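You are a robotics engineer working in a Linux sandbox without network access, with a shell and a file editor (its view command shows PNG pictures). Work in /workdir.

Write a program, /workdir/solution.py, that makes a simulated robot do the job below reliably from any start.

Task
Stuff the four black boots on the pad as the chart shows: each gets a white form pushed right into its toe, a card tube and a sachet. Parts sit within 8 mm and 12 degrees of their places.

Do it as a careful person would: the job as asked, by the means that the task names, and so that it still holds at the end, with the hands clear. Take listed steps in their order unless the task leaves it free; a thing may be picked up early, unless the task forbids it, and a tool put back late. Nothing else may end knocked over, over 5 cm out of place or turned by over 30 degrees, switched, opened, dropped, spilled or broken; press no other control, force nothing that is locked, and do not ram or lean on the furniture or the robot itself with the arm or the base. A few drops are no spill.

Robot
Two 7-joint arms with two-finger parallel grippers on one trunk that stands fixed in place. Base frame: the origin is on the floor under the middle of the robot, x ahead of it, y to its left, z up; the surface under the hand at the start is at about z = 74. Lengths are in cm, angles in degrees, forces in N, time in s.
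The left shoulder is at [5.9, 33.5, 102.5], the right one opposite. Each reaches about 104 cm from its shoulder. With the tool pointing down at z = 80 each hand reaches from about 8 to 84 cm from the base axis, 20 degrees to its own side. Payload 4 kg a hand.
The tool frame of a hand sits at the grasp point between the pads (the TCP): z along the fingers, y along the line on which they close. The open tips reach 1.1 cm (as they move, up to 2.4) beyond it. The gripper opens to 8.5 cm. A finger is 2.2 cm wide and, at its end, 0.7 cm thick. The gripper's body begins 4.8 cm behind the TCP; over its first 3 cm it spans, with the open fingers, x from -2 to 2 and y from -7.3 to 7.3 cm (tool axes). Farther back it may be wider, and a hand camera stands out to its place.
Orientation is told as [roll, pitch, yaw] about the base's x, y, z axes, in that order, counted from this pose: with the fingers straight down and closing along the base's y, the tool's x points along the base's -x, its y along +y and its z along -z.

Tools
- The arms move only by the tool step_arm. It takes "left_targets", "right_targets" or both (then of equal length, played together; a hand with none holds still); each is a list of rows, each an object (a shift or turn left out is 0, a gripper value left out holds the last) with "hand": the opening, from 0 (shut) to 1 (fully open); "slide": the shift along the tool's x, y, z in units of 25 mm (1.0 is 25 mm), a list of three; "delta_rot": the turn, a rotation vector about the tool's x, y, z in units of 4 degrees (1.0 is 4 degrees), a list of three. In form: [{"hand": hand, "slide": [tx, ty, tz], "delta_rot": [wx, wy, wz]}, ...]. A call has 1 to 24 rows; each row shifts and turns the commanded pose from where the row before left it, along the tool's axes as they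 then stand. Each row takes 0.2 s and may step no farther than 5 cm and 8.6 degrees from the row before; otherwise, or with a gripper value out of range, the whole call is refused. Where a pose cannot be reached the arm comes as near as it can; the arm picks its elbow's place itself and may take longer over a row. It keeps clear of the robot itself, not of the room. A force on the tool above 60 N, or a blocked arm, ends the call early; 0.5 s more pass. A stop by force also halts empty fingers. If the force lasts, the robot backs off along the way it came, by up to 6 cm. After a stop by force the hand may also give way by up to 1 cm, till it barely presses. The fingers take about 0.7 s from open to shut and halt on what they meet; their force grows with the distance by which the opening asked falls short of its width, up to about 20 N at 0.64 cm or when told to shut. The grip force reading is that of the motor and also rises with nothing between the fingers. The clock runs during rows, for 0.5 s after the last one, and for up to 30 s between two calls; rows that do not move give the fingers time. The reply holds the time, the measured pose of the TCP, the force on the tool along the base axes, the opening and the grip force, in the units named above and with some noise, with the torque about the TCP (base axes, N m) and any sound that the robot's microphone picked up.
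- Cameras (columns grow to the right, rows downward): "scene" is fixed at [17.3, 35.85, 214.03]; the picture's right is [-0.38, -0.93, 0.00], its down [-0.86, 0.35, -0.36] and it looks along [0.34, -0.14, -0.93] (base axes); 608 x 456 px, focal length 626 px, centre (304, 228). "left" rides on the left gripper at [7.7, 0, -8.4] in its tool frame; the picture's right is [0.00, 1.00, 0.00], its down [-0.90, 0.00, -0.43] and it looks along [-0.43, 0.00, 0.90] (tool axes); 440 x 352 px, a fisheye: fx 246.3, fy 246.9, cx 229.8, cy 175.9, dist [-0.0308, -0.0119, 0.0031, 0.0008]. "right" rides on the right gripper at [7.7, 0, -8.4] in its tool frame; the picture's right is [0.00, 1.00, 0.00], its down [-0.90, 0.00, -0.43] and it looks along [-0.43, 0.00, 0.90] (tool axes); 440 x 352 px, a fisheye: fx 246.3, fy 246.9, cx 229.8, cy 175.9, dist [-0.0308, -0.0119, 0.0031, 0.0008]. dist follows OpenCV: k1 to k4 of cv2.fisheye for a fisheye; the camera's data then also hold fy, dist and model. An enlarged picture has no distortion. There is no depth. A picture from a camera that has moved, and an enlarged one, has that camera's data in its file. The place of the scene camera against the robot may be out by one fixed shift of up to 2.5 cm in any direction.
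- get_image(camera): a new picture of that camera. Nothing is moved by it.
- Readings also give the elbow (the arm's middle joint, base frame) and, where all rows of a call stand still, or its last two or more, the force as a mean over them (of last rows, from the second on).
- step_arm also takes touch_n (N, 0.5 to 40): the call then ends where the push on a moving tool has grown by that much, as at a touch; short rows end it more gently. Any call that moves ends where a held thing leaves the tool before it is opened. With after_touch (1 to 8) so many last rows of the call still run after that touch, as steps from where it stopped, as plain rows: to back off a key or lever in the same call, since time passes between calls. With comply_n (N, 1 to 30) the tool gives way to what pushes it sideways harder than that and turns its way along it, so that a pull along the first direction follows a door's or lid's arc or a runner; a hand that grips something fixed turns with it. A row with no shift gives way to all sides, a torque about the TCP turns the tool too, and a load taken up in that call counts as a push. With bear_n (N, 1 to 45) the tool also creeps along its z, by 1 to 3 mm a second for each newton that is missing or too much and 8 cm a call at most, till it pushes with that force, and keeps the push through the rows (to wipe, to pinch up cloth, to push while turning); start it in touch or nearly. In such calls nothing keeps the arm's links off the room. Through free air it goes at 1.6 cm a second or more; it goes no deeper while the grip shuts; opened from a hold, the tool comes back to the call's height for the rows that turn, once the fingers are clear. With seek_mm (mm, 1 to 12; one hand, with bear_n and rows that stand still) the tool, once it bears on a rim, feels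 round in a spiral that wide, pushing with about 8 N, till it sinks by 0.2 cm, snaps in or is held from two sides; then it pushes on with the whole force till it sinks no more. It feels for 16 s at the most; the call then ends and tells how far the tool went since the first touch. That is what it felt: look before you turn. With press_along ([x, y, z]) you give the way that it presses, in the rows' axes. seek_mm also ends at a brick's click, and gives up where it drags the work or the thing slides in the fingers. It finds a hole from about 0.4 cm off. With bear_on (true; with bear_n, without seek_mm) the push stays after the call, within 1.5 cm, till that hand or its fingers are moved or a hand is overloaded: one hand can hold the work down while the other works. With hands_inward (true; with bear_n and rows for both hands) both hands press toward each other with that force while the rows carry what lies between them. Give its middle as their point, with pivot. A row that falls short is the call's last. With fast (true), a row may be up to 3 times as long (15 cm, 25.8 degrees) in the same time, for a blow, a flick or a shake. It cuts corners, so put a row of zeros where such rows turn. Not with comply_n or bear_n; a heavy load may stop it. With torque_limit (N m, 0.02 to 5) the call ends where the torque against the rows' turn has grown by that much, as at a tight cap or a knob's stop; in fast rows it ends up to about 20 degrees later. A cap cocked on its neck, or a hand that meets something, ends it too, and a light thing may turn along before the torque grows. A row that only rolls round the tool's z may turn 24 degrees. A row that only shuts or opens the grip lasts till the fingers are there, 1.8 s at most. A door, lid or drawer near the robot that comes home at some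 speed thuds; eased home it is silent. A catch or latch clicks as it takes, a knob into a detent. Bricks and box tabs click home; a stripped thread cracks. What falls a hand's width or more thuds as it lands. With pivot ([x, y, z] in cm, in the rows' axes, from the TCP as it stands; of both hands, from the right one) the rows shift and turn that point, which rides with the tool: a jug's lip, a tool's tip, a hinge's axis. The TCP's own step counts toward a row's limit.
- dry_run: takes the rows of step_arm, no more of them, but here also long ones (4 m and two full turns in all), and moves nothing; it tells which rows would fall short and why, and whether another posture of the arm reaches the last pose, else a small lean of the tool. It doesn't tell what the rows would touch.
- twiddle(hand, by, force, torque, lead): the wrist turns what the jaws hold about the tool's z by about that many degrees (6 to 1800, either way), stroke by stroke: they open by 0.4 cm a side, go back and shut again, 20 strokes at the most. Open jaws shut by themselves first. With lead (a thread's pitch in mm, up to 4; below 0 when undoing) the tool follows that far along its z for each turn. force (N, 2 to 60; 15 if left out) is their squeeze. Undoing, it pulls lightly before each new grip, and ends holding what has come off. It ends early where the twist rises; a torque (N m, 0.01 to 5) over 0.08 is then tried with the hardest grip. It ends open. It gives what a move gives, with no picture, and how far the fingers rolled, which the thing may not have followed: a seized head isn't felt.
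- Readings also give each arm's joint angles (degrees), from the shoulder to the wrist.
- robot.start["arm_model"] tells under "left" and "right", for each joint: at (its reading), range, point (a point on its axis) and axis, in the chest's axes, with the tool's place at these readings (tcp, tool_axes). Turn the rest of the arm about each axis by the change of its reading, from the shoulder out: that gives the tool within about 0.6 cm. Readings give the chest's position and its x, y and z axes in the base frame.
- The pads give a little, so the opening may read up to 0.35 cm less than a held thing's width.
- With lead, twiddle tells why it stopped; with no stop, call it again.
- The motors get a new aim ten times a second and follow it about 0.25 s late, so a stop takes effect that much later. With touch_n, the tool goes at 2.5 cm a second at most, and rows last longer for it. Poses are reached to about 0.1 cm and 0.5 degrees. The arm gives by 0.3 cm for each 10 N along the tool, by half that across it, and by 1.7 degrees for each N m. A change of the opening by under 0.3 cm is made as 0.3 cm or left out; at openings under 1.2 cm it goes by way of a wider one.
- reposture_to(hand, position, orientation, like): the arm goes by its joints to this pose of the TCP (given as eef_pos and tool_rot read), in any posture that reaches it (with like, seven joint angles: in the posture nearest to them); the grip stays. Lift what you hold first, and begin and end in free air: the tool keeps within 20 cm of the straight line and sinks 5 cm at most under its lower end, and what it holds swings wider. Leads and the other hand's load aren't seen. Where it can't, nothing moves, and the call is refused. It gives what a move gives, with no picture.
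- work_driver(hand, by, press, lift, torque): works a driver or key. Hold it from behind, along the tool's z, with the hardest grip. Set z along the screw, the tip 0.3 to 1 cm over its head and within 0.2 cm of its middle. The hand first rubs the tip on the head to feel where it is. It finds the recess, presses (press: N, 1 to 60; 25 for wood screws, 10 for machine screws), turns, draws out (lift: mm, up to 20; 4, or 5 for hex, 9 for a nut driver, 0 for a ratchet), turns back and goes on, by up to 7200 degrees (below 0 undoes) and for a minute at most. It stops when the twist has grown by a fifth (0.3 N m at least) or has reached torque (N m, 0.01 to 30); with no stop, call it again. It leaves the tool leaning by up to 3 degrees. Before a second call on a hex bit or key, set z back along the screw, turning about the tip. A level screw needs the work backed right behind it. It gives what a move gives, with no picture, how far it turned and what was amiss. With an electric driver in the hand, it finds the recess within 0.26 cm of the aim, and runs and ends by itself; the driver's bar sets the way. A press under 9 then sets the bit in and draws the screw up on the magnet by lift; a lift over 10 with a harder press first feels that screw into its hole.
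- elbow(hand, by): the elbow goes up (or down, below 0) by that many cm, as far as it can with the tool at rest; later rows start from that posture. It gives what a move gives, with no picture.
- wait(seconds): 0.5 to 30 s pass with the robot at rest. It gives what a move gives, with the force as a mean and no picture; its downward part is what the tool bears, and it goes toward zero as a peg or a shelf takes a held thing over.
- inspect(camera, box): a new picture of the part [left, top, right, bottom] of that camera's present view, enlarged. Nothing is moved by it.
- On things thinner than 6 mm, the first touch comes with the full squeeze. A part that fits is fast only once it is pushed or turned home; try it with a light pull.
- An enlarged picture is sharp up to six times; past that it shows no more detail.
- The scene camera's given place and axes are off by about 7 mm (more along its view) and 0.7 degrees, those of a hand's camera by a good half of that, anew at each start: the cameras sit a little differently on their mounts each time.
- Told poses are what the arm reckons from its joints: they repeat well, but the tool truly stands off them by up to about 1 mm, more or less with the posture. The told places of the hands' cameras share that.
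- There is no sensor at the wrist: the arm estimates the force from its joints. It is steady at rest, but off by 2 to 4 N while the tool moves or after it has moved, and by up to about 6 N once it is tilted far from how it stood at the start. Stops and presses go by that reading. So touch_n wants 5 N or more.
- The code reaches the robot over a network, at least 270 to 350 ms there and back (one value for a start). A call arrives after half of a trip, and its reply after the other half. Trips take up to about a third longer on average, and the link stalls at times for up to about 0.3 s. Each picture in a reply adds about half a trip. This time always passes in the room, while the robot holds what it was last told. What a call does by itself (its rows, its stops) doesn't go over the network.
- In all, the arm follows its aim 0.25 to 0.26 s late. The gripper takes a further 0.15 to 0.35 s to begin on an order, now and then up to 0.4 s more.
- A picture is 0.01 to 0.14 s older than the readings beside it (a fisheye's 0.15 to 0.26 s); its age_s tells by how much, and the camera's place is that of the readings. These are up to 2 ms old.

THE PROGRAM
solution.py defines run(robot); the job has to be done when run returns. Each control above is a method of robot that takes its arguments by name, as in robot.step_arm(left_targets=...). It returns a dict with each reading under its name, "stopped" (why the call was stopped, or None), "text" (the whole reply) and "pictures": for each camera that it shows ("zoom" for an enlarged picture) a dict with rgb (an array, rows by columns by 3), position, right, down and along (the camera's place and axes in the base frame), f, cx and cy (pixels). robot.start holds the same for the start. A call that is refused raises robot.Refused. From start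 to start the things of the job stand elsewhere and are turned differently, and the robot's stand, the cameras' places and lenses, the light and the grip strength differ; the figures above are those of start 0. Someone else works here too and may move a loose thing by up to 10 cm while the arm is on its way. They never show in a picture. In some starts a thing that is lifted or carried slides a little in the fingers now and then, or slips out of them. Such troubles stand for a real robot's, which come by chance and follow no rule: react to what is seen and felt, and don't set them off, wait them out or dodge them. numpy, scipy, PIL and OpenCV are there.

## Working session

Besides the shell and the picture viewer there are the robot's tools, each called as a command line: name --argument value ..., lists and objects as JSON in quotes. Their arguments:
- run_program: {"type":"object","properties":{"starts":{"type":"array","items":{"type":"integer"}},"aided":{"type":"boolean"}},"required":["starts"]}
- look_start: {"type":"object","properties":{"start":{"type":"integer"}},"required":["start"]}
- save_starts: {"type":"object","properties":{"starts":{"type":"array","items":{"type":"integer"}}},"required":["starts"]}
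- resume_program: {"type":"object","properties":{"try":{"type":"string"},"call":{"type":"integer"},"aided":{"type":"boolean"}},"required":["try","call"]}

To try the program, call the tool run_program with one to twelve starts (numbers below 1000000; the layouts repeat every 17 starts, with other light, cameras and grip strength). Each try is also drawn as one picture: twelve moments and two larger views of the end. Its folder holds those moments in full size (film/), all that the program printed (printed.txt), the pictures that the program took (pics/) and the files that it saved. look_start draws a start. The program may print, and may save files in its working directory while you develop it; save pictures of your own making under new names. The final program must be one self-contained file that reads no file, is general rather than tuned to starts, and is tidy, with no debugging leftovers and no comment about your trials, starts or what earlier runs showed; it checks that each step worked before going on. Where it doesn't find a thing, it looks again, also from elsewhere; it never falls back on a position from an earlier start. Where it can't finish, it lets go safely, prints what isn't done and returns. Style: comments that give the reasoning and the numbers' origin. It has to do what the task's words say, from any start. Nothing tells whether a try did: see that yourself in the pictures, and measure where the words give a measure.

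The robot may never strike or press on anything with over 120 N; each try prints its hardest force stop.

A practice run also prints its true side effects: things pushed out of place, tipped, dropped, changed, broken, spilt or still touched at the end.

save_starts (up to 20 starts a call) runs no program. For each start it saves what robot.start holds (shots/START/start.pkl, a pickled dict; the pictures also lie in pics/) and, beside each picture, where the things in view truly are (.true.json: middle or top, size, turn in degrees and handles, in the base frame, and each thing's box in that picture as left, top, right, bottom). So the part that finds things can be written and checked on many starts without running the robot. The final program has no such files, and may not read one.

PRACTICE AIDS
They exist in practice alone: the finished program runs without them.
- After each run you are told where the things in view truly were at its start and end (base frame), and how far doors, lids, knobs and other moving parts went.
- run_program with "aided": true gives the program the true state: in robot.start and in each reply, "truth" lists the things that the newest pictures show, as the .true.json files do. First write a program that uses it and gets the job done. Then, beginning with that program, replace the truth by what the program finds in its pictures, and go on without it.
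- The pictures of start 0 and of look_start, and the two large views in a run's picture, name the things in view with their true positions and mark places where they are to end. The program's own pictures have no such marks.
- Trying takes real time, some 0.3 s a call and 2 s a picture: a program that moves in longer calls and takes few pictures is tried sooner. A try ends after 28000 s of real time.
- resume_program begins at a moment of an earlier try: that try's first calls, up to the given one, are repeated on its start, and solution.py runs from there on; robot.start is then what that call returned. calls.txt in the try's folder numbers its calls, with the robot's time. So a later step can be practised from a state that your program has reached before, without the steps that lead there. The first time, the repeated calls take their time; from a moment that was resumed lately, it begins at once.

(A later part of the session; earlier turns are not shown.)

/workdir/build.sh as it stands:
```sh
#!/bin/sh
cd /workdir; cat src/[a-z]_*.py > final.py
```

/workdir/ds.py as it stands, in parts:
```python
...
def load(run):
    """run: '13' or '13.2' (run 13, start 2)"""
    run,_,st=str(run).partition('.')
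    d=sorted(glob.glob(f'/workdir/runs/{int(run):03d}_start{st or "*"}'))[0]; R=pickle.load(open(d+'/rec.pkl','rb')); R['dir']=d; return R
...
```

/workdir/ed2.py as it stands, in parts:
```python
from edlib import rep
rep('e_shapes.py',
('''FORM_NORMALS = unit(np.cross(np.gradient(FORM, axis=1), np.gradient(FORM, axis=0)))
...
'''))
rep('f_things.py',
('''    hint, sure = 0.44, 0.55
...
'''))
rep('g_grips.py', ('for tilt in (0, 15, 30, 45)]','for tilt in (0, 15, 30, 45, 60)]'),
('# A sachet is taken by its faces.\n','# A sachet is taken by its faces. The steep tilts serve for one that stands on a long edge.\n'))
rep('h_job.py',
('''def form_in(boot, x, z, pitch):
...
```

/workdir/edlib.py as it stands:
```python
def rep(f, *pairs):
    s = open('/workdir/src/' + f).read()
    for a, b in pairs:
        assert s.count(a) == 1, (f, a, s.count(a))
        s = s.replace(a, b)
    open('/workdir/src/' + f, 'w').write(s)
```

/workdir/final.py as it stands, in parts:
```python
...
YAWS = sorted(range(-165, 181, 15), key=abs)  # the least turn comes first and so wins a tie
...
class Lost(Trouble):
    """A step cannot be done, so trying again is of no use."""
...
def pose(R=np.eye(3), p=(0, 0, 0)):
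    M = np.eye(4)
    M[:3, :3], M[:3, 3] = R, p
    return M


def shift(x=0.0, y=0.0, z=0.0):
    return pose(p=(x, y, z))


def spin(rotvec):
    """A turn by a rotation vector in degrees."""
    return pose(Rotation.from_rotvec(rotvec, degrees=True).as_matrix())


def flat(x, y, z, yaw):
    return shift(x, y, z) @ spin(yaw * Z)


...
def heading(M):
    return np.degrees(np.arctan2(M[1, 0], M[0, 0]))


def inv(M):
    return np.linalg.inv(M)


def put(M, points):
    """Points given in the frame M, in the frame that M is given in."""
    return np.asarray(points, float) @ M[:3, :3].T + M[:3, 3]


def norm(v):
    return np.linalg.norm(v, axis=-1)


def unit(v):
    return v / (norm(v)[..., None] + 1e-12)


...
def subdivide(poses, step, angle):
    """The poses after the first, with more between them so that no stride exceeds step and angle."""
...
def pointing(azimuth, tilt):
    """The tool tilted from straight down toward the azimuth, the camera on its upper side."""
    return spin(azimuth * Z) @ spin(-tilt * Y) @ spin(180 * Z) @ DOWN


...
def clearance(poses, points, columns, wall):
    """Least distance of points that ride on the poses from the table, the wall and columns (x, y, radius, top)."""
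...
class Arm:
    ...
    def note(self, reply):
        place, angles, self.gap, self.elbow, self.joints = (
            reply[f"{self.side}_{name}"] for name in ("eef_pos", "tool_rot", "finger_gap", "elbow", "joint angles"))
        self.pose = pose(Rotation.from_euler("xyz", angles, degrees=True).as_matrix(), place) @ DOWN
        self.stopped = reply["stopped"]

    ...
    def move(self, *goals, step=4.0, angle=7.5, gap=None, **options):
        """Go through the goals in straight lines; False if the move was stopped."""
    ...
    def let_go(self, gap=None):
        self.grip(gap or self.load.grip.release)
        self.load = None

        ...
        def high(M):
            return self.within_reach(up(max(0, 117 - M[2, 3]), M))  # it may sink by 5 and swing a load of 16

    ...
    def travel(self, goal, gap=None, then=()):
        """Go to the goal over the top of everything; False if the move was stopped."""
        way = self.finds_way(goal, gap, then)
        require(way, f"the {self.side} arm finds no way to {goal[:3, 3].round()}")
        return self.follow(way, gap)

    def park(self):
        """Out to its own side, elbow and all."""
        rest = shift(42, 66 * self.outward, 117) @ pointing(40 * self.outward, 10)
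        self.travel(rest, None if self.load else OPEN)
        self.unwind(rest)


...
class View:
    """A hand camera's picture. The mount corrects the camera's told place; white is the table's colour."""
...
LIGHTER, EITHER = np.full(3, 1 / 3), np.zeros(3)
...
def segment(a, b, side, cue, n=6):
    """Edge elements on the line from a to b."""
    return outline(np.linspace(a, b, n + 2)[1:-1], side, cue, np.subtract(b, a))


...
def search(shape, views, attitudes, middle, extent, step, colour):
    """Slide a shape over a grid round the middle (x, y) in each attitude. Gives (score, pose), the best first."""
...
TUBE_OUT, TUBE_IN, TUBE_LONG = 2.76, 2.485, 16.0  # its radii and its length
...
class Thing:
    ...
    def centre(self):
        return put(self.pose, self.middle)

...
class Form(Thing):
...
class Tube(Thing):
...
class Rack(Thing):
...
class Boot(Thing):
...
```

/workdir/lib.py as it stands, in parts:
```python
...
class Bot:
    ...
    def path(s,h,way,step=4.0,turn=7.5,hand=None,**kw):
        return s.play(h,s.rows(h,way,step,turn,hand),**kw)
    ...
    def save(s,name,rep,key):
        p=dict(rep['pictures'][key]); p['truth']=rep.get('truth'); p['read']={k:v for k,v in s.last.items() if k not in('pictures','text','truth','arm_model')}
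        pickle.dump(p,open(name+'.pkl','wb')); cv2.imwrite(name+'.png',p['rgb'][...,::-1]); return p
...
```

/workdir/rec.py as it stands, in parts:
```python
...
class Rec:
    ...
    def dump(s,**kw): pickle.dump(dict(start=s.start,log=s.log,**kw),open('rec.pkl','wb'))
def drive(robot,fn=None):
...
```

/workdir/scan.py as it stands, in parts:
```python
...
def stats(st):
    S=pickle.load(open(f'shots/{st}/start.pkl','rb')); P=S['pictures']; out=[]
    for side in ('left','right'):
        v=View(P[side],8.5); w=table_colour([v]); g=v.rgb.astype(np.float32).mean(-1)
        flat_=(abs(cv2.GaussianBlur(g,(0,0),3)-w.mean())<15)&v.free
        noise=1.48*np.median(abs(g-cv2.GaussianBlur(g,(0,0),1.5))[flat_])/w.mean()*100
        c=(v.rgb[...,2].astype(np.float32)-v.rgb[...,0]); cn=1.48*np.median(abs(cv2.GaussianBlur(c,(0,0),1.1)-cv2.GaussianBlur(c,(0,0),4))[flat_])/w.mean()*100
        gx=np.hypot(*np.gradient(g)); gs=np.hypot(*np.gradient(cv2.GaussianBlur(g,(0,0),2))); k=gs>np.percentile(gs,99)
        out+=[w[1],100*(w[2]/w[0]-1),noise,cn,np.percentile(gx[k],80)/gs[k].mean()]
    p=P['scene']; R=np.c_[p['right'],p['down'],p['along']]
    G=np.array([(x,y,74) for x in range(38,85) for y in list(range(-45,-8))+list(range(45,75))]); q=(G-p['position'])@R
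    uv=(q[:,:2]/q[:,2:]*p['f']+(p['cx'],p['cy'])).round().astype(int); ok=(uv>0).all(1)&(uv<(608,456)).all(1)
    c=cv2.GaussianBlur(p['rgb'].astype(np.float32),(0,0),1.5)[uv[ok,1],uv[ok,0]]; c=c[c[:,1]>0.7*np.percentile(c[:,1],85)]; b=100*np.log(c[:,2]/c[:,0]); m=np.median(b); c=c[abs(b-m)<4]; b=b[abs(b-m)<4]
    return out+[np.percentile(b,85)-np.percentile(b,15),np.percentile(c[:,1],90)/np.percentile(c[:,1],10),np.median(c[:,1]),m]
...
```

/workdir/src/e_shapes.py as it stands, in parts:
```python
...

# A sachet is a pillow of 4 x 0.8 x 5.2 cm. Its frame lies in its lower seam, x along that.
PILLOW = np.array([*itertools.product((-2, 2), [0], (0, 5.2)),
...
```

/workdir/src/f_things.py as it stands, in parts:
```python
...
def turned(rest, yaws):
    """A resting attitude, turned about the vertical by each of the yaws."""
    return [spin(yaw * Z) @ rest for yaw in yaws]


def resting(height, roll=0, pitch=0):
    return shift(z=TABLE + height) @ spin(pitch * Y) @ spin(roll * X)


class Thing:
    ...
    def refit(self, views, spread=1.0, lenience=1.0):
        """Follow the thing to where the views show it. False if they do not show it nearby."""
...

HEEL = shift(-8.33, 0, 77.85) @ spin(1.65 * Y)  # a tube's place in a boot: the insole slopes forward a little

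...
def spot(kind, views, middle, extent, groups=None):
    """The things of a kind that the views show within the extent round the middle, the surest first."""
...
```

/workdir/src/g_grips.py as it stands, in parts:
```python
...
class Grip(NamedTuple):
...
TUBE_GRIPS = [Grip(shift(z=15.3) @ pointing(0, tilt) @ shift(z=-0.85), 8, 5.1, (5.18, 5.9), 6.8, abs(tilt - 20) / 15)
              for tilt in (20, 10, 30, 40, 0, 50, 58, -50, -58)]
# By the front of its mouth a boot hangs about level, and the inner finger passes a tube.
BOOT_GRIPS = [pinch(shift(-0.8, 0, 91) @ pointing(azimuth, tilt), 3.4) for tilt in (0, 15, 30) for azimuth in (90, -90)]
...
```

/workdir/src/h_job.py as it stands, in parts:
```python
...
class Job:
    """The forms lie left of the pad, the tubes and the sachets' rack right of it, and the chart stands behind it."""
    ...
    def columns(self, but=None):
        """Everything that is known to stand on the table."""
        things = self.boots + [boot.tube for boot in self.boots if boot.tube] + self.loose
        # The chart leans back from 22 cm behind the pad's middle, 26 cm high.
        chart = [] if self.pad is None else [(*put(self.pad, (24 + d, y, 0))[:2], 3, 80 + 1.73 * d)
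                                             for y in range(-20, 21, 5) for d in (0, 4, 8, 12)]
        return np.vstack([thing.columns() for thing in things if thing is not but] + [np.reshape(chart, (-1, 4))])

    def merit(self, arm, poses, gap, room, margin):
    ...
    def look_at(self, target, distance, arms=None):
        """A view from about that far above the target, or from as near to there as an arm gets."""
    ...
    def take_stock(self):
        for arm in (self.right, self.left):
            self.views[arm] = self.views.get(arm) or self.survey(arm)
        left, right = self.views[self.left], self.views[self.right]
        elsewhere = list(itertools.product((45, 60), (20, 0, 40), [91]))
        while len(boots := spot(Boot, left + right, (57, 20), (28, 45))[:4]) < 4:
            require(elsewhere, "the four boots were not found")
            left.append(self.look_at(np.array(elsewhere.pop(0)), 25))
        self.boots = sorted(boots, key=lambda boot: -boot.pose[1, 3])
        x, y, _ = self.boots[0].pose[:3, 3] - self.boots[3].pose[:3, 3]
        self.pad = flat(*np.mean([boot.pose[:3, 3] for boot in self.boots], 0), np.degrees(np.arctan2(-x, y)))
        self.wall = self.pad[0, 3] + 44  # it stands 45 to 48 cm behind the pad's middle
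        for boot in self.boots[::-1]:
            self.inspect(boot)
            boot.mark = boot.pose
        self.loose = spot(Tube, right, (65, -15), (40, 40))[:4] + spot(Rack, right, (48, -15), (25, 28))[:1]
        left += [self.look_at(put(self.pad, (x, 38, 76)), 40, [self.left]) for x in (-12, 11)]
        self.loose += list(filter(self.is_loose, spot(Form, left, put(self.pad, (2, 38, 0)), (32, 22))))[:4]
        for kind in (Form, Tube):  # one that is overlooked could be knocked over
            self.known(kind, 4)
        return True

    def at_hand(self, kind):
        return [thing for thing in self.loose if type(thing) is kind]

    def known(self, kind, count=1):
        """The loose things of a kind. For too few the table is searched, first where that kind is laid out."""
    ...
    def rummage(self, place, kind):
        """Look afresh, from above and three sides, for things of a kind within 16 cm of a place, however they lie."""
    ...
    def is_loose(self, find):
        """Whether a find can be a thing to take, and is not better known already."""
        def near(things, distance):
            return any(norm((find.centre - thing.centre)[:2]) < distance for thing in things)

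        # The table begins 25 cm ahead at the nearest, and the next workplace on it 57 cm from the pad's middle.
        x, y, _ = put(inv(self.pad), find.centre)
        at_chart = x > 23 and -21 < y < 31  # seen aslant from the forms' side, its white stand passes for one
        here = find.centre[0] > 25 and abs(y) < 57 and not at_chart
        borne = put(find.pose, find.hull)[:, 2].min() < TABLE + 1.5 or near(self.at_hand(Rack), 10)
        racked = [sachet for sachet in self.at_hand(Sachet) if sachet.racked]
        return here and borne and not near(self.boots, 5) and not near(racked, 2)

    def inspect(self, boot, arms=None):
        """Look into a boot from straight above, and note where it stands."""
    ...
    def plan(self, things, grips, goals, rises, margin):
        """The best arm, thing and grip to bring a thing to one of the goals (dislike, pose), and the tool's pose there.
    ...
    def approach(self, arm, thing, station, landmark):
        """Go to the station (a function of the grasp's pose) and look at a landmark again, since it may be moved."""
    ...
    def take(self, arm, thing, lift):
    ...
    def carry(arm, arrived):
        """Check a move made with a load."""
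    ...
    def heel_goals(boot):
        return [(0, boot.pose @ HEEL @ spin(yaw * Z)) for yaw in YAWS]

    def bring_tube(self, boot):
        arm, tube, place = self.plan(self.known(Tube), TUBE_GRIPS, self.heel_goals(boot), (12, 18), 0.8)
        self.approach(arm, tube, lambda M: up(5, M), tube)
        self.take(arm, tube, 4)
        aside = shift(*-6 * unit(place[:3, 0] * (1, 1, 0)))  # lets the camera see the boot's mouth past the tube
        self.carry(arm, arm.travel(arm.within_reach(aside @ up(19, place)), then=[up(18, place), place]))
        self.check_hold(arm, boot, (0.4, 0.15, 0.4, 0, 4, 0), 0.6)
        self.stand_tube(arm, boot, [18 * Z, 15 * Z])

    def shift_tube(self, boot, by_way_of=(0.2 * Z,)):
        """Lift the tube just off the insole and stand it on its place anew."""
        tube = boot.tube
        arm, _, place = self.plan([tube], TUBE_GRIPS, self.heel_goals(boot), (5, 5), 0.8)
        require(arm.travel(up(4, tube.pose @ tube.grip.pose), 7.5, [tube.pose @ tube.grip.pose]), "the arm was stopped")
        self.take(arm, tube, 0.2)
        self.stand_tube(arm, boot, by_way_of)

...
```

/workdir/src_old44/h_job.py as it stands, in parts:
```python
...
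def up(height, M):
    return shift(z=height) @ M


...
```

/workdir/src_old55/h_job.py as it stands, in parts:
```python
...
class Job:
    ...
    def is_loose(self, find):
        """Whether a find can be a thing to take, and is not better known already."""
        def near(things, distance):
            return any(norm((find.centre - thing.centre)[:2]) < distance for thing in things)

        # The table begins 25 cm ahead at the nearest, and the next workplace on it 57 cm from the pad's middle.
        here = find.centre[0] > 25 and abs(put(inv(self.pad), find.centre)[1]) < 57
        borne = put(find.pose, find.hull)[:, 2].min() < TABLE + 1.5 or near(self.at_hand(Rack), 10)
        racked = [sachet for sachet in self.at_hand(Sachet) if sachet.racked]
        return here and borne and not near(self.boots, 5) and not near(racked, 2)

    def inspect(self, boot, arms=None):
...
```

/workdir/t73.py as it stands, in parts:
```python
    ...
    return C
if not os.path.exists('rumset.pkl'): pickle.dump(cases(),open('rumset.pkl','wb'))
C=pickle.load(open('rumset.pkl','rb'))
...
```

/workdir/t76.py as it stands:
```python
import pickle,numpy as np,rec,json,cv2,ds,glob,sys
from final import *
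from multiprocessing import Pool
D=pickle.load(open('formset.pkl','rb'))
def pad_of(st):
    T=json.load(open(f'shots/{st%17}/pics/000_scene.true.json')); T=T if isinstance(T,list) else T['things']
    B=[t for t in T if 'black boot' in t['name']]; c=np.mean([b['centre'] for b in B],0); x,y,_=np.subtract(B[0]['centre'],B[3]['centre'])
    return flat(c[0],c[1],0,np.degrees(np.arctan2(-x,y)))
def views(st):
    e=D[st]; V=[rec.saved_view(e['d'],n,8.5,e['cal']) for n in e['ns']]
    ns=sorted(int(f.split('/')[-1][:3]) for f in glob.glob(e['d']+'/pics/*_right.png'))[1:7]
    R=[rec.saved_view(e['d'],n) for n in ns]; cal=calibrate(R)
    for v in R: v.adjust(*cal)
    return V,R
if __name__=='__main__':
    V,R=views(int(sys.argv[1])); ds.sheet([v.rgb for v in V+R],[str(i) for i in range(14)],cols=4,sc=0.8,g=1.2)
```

```bash
cd /workdir && python - <<'E'
from edlib import rep
rep('e_shapes.py',('''# A sachet is a pillow''','''# The chart is a white board of 42 by 30 cm that leans back by 30 degrees. Its frame lies under its lower edge.
BOARD = np.array([(0, -21, 0.4), (0, 21, 0.4), (15, 21, 26.4), (15, -21, 26.4)])
CHART = np.vstack([segment(a, b, 0.5 * unit(c - b), LIGHTER, 14)
                   for a, b, c in zip(BOARD, np.roll(BOARD, 1, 0), np.roll(BOARD, 2, 0))])
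# A sachet is a pillow'''))
rep('f_things.py',('''HEEL = shift(-8.33''','''class Chart(Thing):
    shape = staticmethod(lambda eye: CHART)
    standing = turned(resting(0), range(-18, 19, 3))
    middle, apart = (4, 0, 7), 20
    hint = 0.3

    def columns(self):
        steps = np.array([(x + 1.5, y, 3 + 1.73 * x) for x in np.arange(0, 15, 1.5) for y in np.arange(-19.5, 20, 3)])
        return np.insert(put(self.pose, steps), 2, 2, 1)


HEEL = shift(-8.33'''))
E
./build.sh; cat > t78.py <<'E'
from t76 import *
import time
def one(st):
    V,R=views(st); pad=pad_of(st); t=time.process_time(); A=V[:6]+R
    S=search(Chart.shape,A,Chart.standing,put(pad,(23,0,0)),(9,18),0.9,None)
    f=spot(Chart,A,put(pad,(23,0,0)),(9,18))
    return st%17,f"{st}: search {[round(float(s),2) for s,_ in S[:3]]} "+' '.join(f"{(inv(pad)@c.pose)[:2,3].round(1)} {heading(inv(pad)@c.pose):.1f} s{c.score:.2f}" for c in f)+f' {time.process_time()-t:.0f}s', f and f[0].pose
if __name__=='__main__':
    R=Pool(2).map(one,sorted(D),1)
    for r in sorted(R,key=lambda r:r[0]): print(r[0],r[1])
    pickle.dump({r[0]:r[2] for r in R if len(r[2])},open('charts.pkl','wb'))
E
OMP_NUM_THREADS=1 timeout 570 python t78.py
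```

```text
0 51: search [0.74, 0.49, 0.47] [22.9  7.8] -6.5 s0.99 7s
0 119: search [0.74, 0.49, 0.44] [23.1  7.8] -6.5 s0.99 8s
1 1: search [0.88, 0.52, 0.5] [18.4 10.9] 1.3 s0.97 [ 15.6 -11.1] 0.2 s0.55 5s
1 52: search [0.87, 0.55, 0.51] [18.2 10.9] 1.2 s0.98 9s
1 103: search [0.88, 0.52, 0.51] [18.3 10.9] 1.2 s0.98 9s
1 120: search [0.87, 0.52, 0.52] [18.4 10.7] 1.1 s0.95 8s
2 2: search [0.64, 0.58, 0.48] [21.5 -7.7] 5.7 s0.90 5s
2 53: search [0.64, 0.59, 0.47] [21.4 -7.7] 5.6 s0.92 10s
2 104: search [0.76, 0.59, 0.5] [21.7 -7.8] 5.6 s0.92 9s
2 121: search [0.77, 0.56, 0.53] [21.9 -8. ] 5.7 s0.83 9s
3 54: search [0.86, 0.57, 0.48] [22.3  0.1] 4.7 s0.98 9s
3 105: search [0.84, 0.6, 0.51] [22.1  0.2] 4.8 s0.98 9s
3 122: search [0.85, 0.58, 0.49] [22.2  0.2] 4.7 s0.98 9s
3 275: search [0.87, 0.6, 0.49] [22.3  0.3] 4.8 s0.98 6s
4 4: search [0.84, 0.53, 0.52] [22.9 -6.9] 1.1 s0.99 6s
4 106: search [0.86, 0.53, 0.52] [22.9 -6.9] 1.1 s0.98 9s
5 5: search [0.8, 0.54, 0.53] [22.1  5.1] 10.6 s0.99 5s
5 56: search [0.8, 0.53, 0.5] [22.2  5.1] 10.7 s0.98 9s
5 107: search [0.79, 0.53, 0.53] [22.1  5. ] 10.6 s0.98 9s
6 108: search [0.75, 0.53, 0.44] [24.6  7.6] -1.3 s0.98 8s
6 329: search [0.77, 0.53, 0.47] [24.6  7.3] -1.5 s0.96 5s
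7 7: search [0.74, 0.57, 0.52] [23.8  0.7] 2.1 s0.98 5s
7 58: search [0.71, 0.56, 0.51] [25.7  1.2] 2.1 s0.81 9s
7 109: search [0.74, 0.57, 0.49] [23.8  0.7] 2.0 s0.99 10s
8 8: search [0.74, 0.57, 0.51] [19.3  3.3] 1.2 s0.97 5s
8 110: search [0.65, 0.56, 0.47] [19.2  3.3] 1.3 s0.98 9s
8 263: search [0.69, 0.59, 0.48] [19.2  3.2] 1.2 s0.97 8s
9 9: search [0.83, 0.59, 0.54] [23.2  0.3] 6.2 s0.97 5s
9 60: search [0.82, 0.58, 0.54] [23.1  0.2] 6.3 s0.98 10s
9 111: search [0.82, 0.54, 0.49] [23.3  0.3] 6.2 s0.96 9s
9 247: search [0.82, 0.55, 0.51] [23.3  0.4] 6.3 s0.98 9s
9 264: search [0.82, 0.59, 0.52] [23.3  0.2] 6.3 s0.99 8s
9 281: search [0.82, 0.59, 0.53] [23.3  0.3] 6.2 s0.98 6s
9 298: search [0.83, 0.58, 0.51] [23.2  0.3] 6.3 s0.98 6s
10 10: search [0.89, 0.61, 0.5] [24.1  8.4] -6.3 s0.98 5s
10 112: search [0.89, 0.6, 0.52] [24.1  8.4] -6.4 s0.99 9s
11 62: search [0.83, 0.54, 0.45] [20.2  0.4] -0.8 s0.98 9s
11 113: search [0.81, 0.59, 0.48] [20.2  0.4] -0.8 s0.98 9s
11 300: search [0.83, 0.59, 0.46] [20.3  0.5] -0.7 s0.96 6s
12 12: search [0.7, 0.46, 0.43] [25.6  2.8] -1.9 s0.95 5s
12 114: search [0.59, 0.59, 0.45] [25.3  2.9] -1.7 s0.98 9s
12 250: search [0.7, 0.43, 0.43] [25.5  2.9] -1.6 s0.94 10s
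13 13: search [0.72, 0.51, 0.45] [24.  10.9] 3.7 s0.94 5s
13 64: search [0.72, 0.47, 0.45] [23.7 10.7] 3.5 s0.99 9s
13 115: search [0.68, 0.48, 0.45] [23.7 10.9] 3.6 s0.97 9s
13 302: search [0.7, 0.51, 0.49] [24.1 10.8] 3.6 s0.96 6s
14 116: search [0.85, 0.59, 0.49] [23.9 11.2] -2.3 s0.96 10s
15 15: search [0.74, 0.55, 0.52] [18.9 -0.1] 0.2 s0.98 7s
15 66: search [0.66, 0.65, 0.44] [19.1 -0.1] 0.3 s0.97 9s
15 117: search [0.8, 0.55, 0.5] [18.8 -0.1] 0.3 s0.98 10s
15 321: search [0.68, 0.63, 0.48] [19.  -0.2] 0.2 s0.99 6s
16 67: search [0.63, 0.58, 0.47] [21.9 -1.1] 5.0 s0.83 9s
16 118: search [0.67, 0.56, 0.46] [20.2 -1.5] 5.0 s0.94 9s
```

```bash
cd /workdir && python - <<'E'
from edlib import rep
rep('f_things.py',('''    hint = 0.3

    def columns(self):
        steps =''','''    hint, sure = 0.5, 0.7

    def confirm(self, views):
        """Its last line of print may draw the search 2 cm off."""
        return self.refit(views, 2.5) and self.refit(views)

    def columns(self):
        steps ='''))
E
./build.sh; OMP_NUM_THREADS=1 timeout 570 python t78.py | awk '{print $1,$2,$7,$8,$9,$10,$11,$12,$13,$14,$15,$16,$17}' | paste - - - | cut -c1-200
```

```text
0 51: [22.9 7.8] -6.5 s0.98 4s      	0 119: [23.1 7.8] -6.5 s0.98 3s      	1 1: [18.4 10.8] 1.3 s0.97 6s      
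1 52: [18.2 10.9] 1.3 s0.96 6s      	1 103: [18.3 10.9] 1.1 s0.95 7s      	1 120: [18.4 10.7] 1.2 s0.93 6s      
2 2: [21.5 -7.7] 5.6 s0.90 5s      	2 53: [21.4 -7.7] 5.6 s0.91 5s      	2 104: [21.7 -7.8] 5.6 s0.92 7s      
2 121: [21.8 -7.8] 5.4 s0.86 6s      	3 54: [22.3 0.1] 4.7 s0.95 5s      	3 105: [22.1 0.2] 4.8 s0.97 6s      
3 122: [22.3 0.2] 4.8 s0.92 6s      	3 275: [22.3 0.3] 4.8 s0.97 4s      	4 4: [22.9 -6.8] 1.1 s0.95 5s      
4 106: [22.9 -6.9] 1.1 s0.95 8s      	5 5: [22.1 5.1] 10.6 s0.92 5s      	5 56: [22.1 5.1] 10.7 s0.89 6s      
5 107: [22.1 5. ] 10.6 s0.79 5s     	6 108: [24.7 7.6] -1.3 s0.88 4s      	6 329: [24.6 7.4] -1.6 s0.88 5s      
7 7: [23.8 0.8] 2.0 s0.97 4s      	7 58: [23.7 0.8] 2.0 s0.80 5s      	7 109: [23.8 0.7] 2.0 s0.95 5s      
8 8: [19.3 3.3] 1.3 s0.94 6s      	8 110: [19.2 3.4] 1.2 s0.96 5s      	8 263: [19.2 3.2] 1.2 s0.94 4s      
9 9: [23.2 0.3] 6.2 s0.91 7s      	9 60: [23.2 0.3] 6.3 s0.95 8s      	9 111: [23.3 0.3] 6.2 s0.95 4s      
9 247: [23.3 0.4] 6.3 s0.91 6s      	9 264: [23.3 0.2] 6.2 s0.92 6s      	9 281: [23.3 0.4] 6.1 s0.95 8s      
9 298: [23.2 0.4] 6.3 s0.92 8s      	10 10: [24. 8.4] -6.3 s0.94 7s      	10 112: [24. 8.5] -6.5 s0.96 6s      
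11 62: [20.3 0.4] -0.8 s0.93 6s      	11 113: [20.3 0.4] -0.8 s0.92 4s      	11 300: [20.3 0.5] -0.8 s0.87 5s      
12 12: [25.6 2.8] -1.8 s0.94 4s      	12 114: [25.4 2.9] -1.7 s0.94 5s      	12 250: [25.6 2.9] -1.6 s0.92 5s      
13 13: [24. 10.7] 3.8 s0.93 4s      	13 64: [23.7 10.7] 3.5 s0.93 5s      	13 115: [23.8 10.9] 3.8 s0.96 5s      
13 302: [24.1 10.8] 3.7 s0.92 5s      	14 116: [23.9 11.2] -2.3 s0.96 6s      	15 15: [18.9 -0.1] 0.2 s0.92 7s      
15 66: [19. -0.1] 0.3 s0.91 7s      	15 117: [18.9 -0.1] 0.3 s0.97 5s      	15 321: [19. -0.2] 0.2 s0.92 6s      
16 67: [19.9 -1.4] 4.9 s0.95 6s      	16 118: [20.2 -1.5] 4.9 s0.92 4s      	
```

```bash
cd /workdir && python - <<'E'
from edlib import rep
rep('f_things.py',("    hint, sure = 0.5, 0.7\n","    hint, sure = 0.5, 0.6\n"))
E
./build.sh; cat > t79.py <<'E'
import pickle,numpy as np,re,sys
from final import *
from multiprocessing import Pool
C=pickle.load(open('rumset.pkl','rb')); CH=pickle.load(open('charts.pkl','rb'))
def one(c):
    name,n,p,pics,T=c; st=int(name.split('start')[1]); ch=CH[st%17]
    if put(inv(ch),np.r_[p[:2],0])[0]<-22: return ''
    V=[View(pic,gap,*cal) for s,pic,gap,cal in pics]
    found=spot(Form,V,p,(16,16),Form.fallen)
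    return ''.join(f"{name} {n} {put(inv(ch),f.centre).round(1)} {f.score:.2f}\n" for f in found if min([norm(put(f.pose,(0,0,4.9))-t['centre']) for t in T],default=99)>3)
if __name__=='__main__': print(len(C)); print(''.join(Pool(2).map(one,C,1)))
E
OMP_NUM_THREADS=1 timeout 570 python t79.py
```

```text
28
033_start12 261 [13.1 18.8  1.1] 0.50
033_start7 155 [ 3.6 13.2  2. ] 0.47
033_start7 180 [-24.1  30.8   2.6] 0.53
033_start7 238 [-18.8  32.    2.6] 0.43
033_start9 228 [ 5.2 18.3  3. ] 0.36
042_start52 153 [10.5 18.2  3. ] 0.40
```

```bash
cd /workdir && python - <<'E'
from edlib import rep
rep('h_job.py',
('''        # The chart leans back from 22 cm behind the pad's middle, 26 cm high.
        chart = [] if self.pad is None else [(*put(self.pad, (24 + d, y, 0))[:2], 3, 80 + 1.73 * d)
                                             for y in range(-20, 21, 5) for d in (0, 4, 8, 12)]
        return np.vstack([thing.columns() for thing in things if thing is not but] + [np.reshape(chart, (-1, 4))])
''','''        return np.vstack([np.empty((0, 4))] + [thing.columns() for thing in things if thing is not but])
'''),
('''        for boot in self.boots[::-1]:
            self.inspect(boot)
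            boot.mark = boot.pose
        self.loose = spot(Tube,''','''        behind = put(self.pad, (23, 0, 80))  # the chart's foot is within 5 cm of here, and up to 12 aside
        elsewhere = [behind + y * Y for y in (15, -15)]
        while not (charts := spot(Chart, left + right, behind, (9, 18))) and elsewhere:
            left.append(self.look_at(elsewhere.pop(), 40))
        self.loose = charts[:1]
        for boot in self.boots[::-1]:
            self.inspect(boot)
            boot.mark = boot.pose
        self.loose += spot(Tube,'''),
('''        x, y, _ = put(inv(self.pad), find.centre)
        at_chart = x > 23 and -21 < y < 31  # seen aslant from the forms' side, its white stand passes for one
        here = find.centre[0] > 25 and abs(y) < 57 and not at_chart
''','''        here = find.centre[0] > 25 and abs(put(inv(self.pad), find.centre)[1]) < 57
        for chart in self.at_hand(Chart):  # seen aslant, its white stand passes for a form
            x, y, _ = put(inv(chart.pose), find.centre)
            here &= x < 0 or abs(y) > 23
'''))
E
./build.sh; cat > t80.py <<'E'
"""which lying tubes does the planner get at?"""
import pickle,numpy as np,json,sys,importlib
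from multiprocessing import Pool
F=importlib.import_module(sys.argv[1] if len(sys.argv)>1 else 'final')
CH=pickle.load(open('charts.pkl','rb'))
class R:
    Refused=KeyError
def job_for(st):
    r=R(); r.start=pickle.load(open(f'shots/{st}/start.pkl','rb')); job=F.Job(r); job.use=lambda a:a
    T=json.load(open(f'shots/{st}/pics/000_scene.true.json')); T=T if isinstance(T,list) else T['things']
    job.boots=[F.Boot(F.flat(*t['centre'][:2],0,t['yaw'])) for t in T if 'black boot' in t['name']]
    x,y,_=job.boots[0].pose[:3,3]-job.boots[3].pose[:3,3]
    job.pad=F.flat(*np.mean([b.pose[:3,3] for b in job.boots],0),np.degrees(np.arctan2(-x,y))); job.wall=job.pad[0,3]+44
    S=[t for t in T if 'sachet' in t['name']]; c=(np.array(S[1]['centre'])+S[2]['centre'])/2
    job.loose=[F.Rack(F.flat(c[0],c[1],74,S[0]['yaw']))]+([F.Chart(CH[st])] if hasattr(F,'Chart') else [])
    return job
def one(st):
    job=job_for(st); rng=np.random.default_rng(st); out=[]
    while len(out)<30:
        x,y,a=rng.uniform(-20,32),rng.uniform(-45,25),rng.uniform(0,180)
        M=job.pad@F.flat(x,y,74+2.76,a)@F.spin(90*F.Y)@F.shift(z=-8); ax=F.put(M,np.linspace(0,16,9)[:,None]*F.Z)
        p=F.put(F.inv(job.pad),ax); c=F.put(F.inv(CH[st]),ax); k=F.put(F.inv(job.loose[0].pose),ax)
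        if ((abs(p[:,0])<15.8)&(abs(p[:,1])<26)).any() or ((c[:,0]>-1.6)&(abs(c[:,1])<23.8)).any() or ((abs(k[:,0])<9.7)&(abs(k[:,1])<7.2)).any() or ax[4,0]<job.pad[0,3]-20: continue
        t=F.Tube(M); job.loose.append(t); b=job.boots[3]
        try: arm,_,_=job.plan([t],F.TUBE_GRIPS,job.heel_goals(b),(12,18),0.8); ok=1
        except F.Lost: ok=0
        job.loose.pop(); out.append((st,x,y,a,ok))
    return out
if __name__=='__main__':
    A=np.array(sum(Pool(2).map(one,range(17)),[])); np.save('lying.npy',A)
    strip=(A[:,1]>10)&(A[:,2]>-26); front=(A[:,1]<-10)&(A[:,2]>-26)
    for n,m in (('strip',strip),('front',front),('right',~strip&~front)): print(n,m.sum(),A[m,4].mean().round(2))
    np.set_printoptions(suppress=True); print(' '.join(str(tuple(int(v) for v in a[:4])) for a in A[A[:,4]==0][:70]))
E
OMP_NUM_THREADS=1 timeout 570 python t80.py final; OMP_NUM_THREADS=1 timeout 570 python t80.py fallback4 | head -3
```

```text
strip 63 0.84
front 26 1.0
right 421 0.97
(0, 29, -31, 92) (0, 6, -31, 140) (0, 18, -33, 124) (1, 20, -31, 144) (1, 25, -15, 14) (2, 26, 21, 30) (3, 17, 6, 81) (4, 12, -29, 164) (5, 23, -19, 171) (7, 13, -32, 136) (7, 19, 5, 80) (9, 20, -22, 126) (11, 6, -26, 176) (12, 23, -21, 140) (13, 20, 23, 96) (13, 17, 6, 82) (14, 19, 5, 84) (16, 21, -32, 125) (16, 28, -40, 113) (16, 12, -33, 128) (16, 18, -30, 150)
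strip 63 0.57
front 26 1.0
right 421 0.96
```

```bash
cd /workdir && grep -l "left the tool" *.py | grep -v "^fallback\|^final" ; grep -h "slipped out" runs/*/printed.txt | sed 's/\[[0-9]*\] //' | sort | uniq -c; for d in runs/0[3-6]*; do if grep -q "tube slipped" $d/printed.txt 2>/dev/null; then echo $d $(grep -c "tube slipped" $d/printed.txt) $(grep -h "one" $d/printed.txt | tail -1 | cut -c1-80); fi; done
```

```text
solution.py
     26 Trouble: the form slipped out.
     51 Trouble: the sachet slipped out.
     38 Trouble: the tube slipped out.
      1 form: the form slipped out
      2 tube: the tube slipped out
runs/030_start12 2
runs/030_start4 2
runs/030_start7 2
runs/030_start9 2
runs/033_start12 1
runs/033_start3 1
runs/033_start7 2
runs/033_start9 1
runs/034_start40 1 [491] Done: each boot has its form, tube and sachet.
runs/034_start48 1 [455] Done: each boot has its form, tube and sachet.
runs/042_start51 1 [659] Not done: boot 4 from the left, from the tube on.
runs/042_start52 1 [500] Done: each boot has its form, tube and sachet.
runs/045_start103 1 Done: each boot has its form, tube and sachet.
runs/052_start10 2
runs/052_start2 1
runs/054_start15 1
runs/054_start2 1
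runs/064_start275 1 Done: each boot has its form, tube and sachet.
runs/064_start329 1 Done: each boot has its form, tube and sachet.
runs/065_start203 1 Done: each boot has its form, tube and sachet.
runs/065_start323 2 Done: each boot has its form, tube and sachet.
runs/066_start12 2 [1222] Not done: boot 4 from the left, from the tube on; boot 3 from the left, f
runs/066_start14 1 [1053] Not done: boot 2 from the left, from the sachet on; boot 1 from the left,
```

```bash
cd /workdir && cat > inject.py <<'E'
"""dev: runs chosen steps and lets things fall during the carry"""
import sys; sys.path.insert(0,'/workdir')
import numpy as np
from rec import drive
def run_with(robot,kinds,steps,seed=0,budget=4,moved=()):
    def go(job,r):
        import final as F
        rng=np.random.default_rng(seed+int(robot.start['pictures']['scene']['rgb'].astype(int).sum()))
        state=dict(left=budget,last=None)
        for arm in job.arms:
            def follow(way,gap=None,arm=arm,orig=arm.follow):
                th=arm.load
                if th and th.name in kinds and state['left'] and state['last']!=state.get('step') and sys._getframe(2).f_code.co_name.startswith('bring'):
                    state['left']-=1; state['last']=state.get('step')
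                    poses=F.subdivide([arm.aim,*way[0]],4.6,8.2); k=int(rng.integers(0,len(poses)))
                    if k>20: arm.move(*poses[:k-20],step=4.6,angle=8.2); poses=poses[k-20:]; k=20
                    rows=arm.rows(poses[:k+3]); rows[k]['hand']=min(1,(arm.gap+1.5)/8.5)
                    arm.note(r.step_arm(**{f'{arm.side}_targets':rows})); arm.aim=arm.pose; arm.stopped='the held thing left the tool'
                    print(f'[{r.n}] DROP',th.name,F.put(F.inv(job.pad),arm.pose[:3,3]).round())
                    return False
                return orig(way,gap)
            arm.follow=follow
        if steps is None:
            orig=job.persist
            def persist(step,*b): state['step']=(step.__name__,*map(id,b)); return orig(step,*b)
            job.persist=persist
            return job.run()
        job.persist(job.take_stock)
        for name in steps:
            step=getattr(job,name+'_step'); failed=[]
            for b in job.boots[::-1 if name=='sachet' else 1]:
                state['step']=(name,id(b))
                if not job.persist(step,b): failed.append(b)
            for b in failed:
                state['last']=state['step']
                if not job.persist(step,b): print(f'[{r.n}] FAILED',name,job.boots.index(b)+1)
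        job.working.park()
    drive(robot,go)
E
cat > solution.py <<'E'
import sys; sys.path.insert(0,'/workdir')
import inject
def run(robot): inject.run_with(robot,('tube',),('tube',),0,2)
E
python - <<'E'
from edlib import rep
rep('g_grips.py',('''# By the front of its mouth''','''WAIST_GRIPS = [Grip(shift(z=z) @ pointing(0, tilt) @ shift(z=-0.3), 7, 5.1, (5.18, 5.9), 6.8, abs(z - 8) / 4)
               for z in (8, 11.5, 15) for tilt in (90, 70, 110, -90, -70, -110)]
# By the front of its mouth'''))
rep('h_job.py',('''        arm, tube, place = self.plan(self.known(Tube), TUBE_GRIPS, self.heel_goals(boot), (12, 18), 0.8)
''','''        tubes = self.known(Tube)
        try:
            arm, tube, place = self.plan(tubes, TUBE_GRIPS, self.heel_goals(boot), (12, 18), 0.8)
        except Lost:
            return self.lay_out(tubes)
'''),
('''    def shift_tube(self, boot,''','''    def lay_out(self, tubes):
        """A tube that lies where no hand gets at its end is taken by its waist and laid down in the open."""
        places = [self.pad @ shift(x, y) @ resting(TUBE_OUT + 0.2, 0, -90) @ shift(z=-8)
                  for x in range(0, 21, 4) for y in range(-46, -33, 4)]
        room = self.columns(tubes[0]) + (0, 0, 0, 99)
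        place = max(places, key=lambda M: clearance([up(5, M)], Tube.hull, room, self.wall) - M[0, 3] / 20)
        goals = [(0, place @ spin(yaw * Z)) for yaw in YAWS]
        arm, tube, goal = self.plan(tubes, WAIST_GRIPS, goals, (8, 8), 0.3)
        self.approach(arm, tube, lambda M: up(7, M), tube)
        self.take(arm, tube, 8)
        self.carry(arm, arm.travel(up(4, goal), then=[goal]))
        arm.move(goal, step=0.5, touch_n=7)
        arm.let_go()
        arm.move(up(6, arm.aim), step=1)
        self.rummage(put(place, tube.middle), Tube)

    def shift_tube(self, boot,'''))
E
./build.sh; python - <<'E'
s=open('/workdir/t80.py').read()
s=s.replace("""        except F.Lost: ok=0
""","""        except F.Lost:
            def stop(*a): raise KeyError
            job.approach=stop
            try: job.lay_out([t])
            except KeyError: ok=2
            except F.Lost: ok=0
""").replace("A[m,4].mean().round(2)","(A[m,4]==1).mean().round(2),(A[m,4]>0).mean().round(2)")
open('/workdir/t80.py','w').write(s)
E
OMP_NUM_THREADS=1 timeout 570 python t80.py final
```

```text
strip 63 0.84 1.0
front 26 1.0 1.0
right 421 0.97 1.0
```

```bash
cd /workdir && python - <<'E'
s=open('inject.py').read()
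s=s.replace("budget=4,moved=()):","budget=4,force=False):").replace("        if steps is None:","""        if force:
            plan0=job.plan; laid=[]
            def plan(things,grips,*a):
                if grips is F.TUBE_GRIPS and not any(t.upright for t in things) and not laid:
                    laid.append(1); print(f'[{r.n}] forced lay_out'); raise F.Lost('x')
                return plan0(things,grips,*a)
            job.plan=plan
        lay=job.lay_out
        def lay_out(tubes): print(f'[{r.n}] LAY_OUT',[F.put(F.inv(job.pad),t.centre).round() for t in tubes]); return lay(tubes)
        job.lay_out=lay_out
        if steps is None:""")
open('inject.py','w').write(s)
E
cat > solution.py <<'E'
import sys; sys.path.insert(0,'/workdir')
import inject
def run(robot): inject.run_with(robot,('tube',),('tube',),0,3,True)
E
```

```text
(no output)
```

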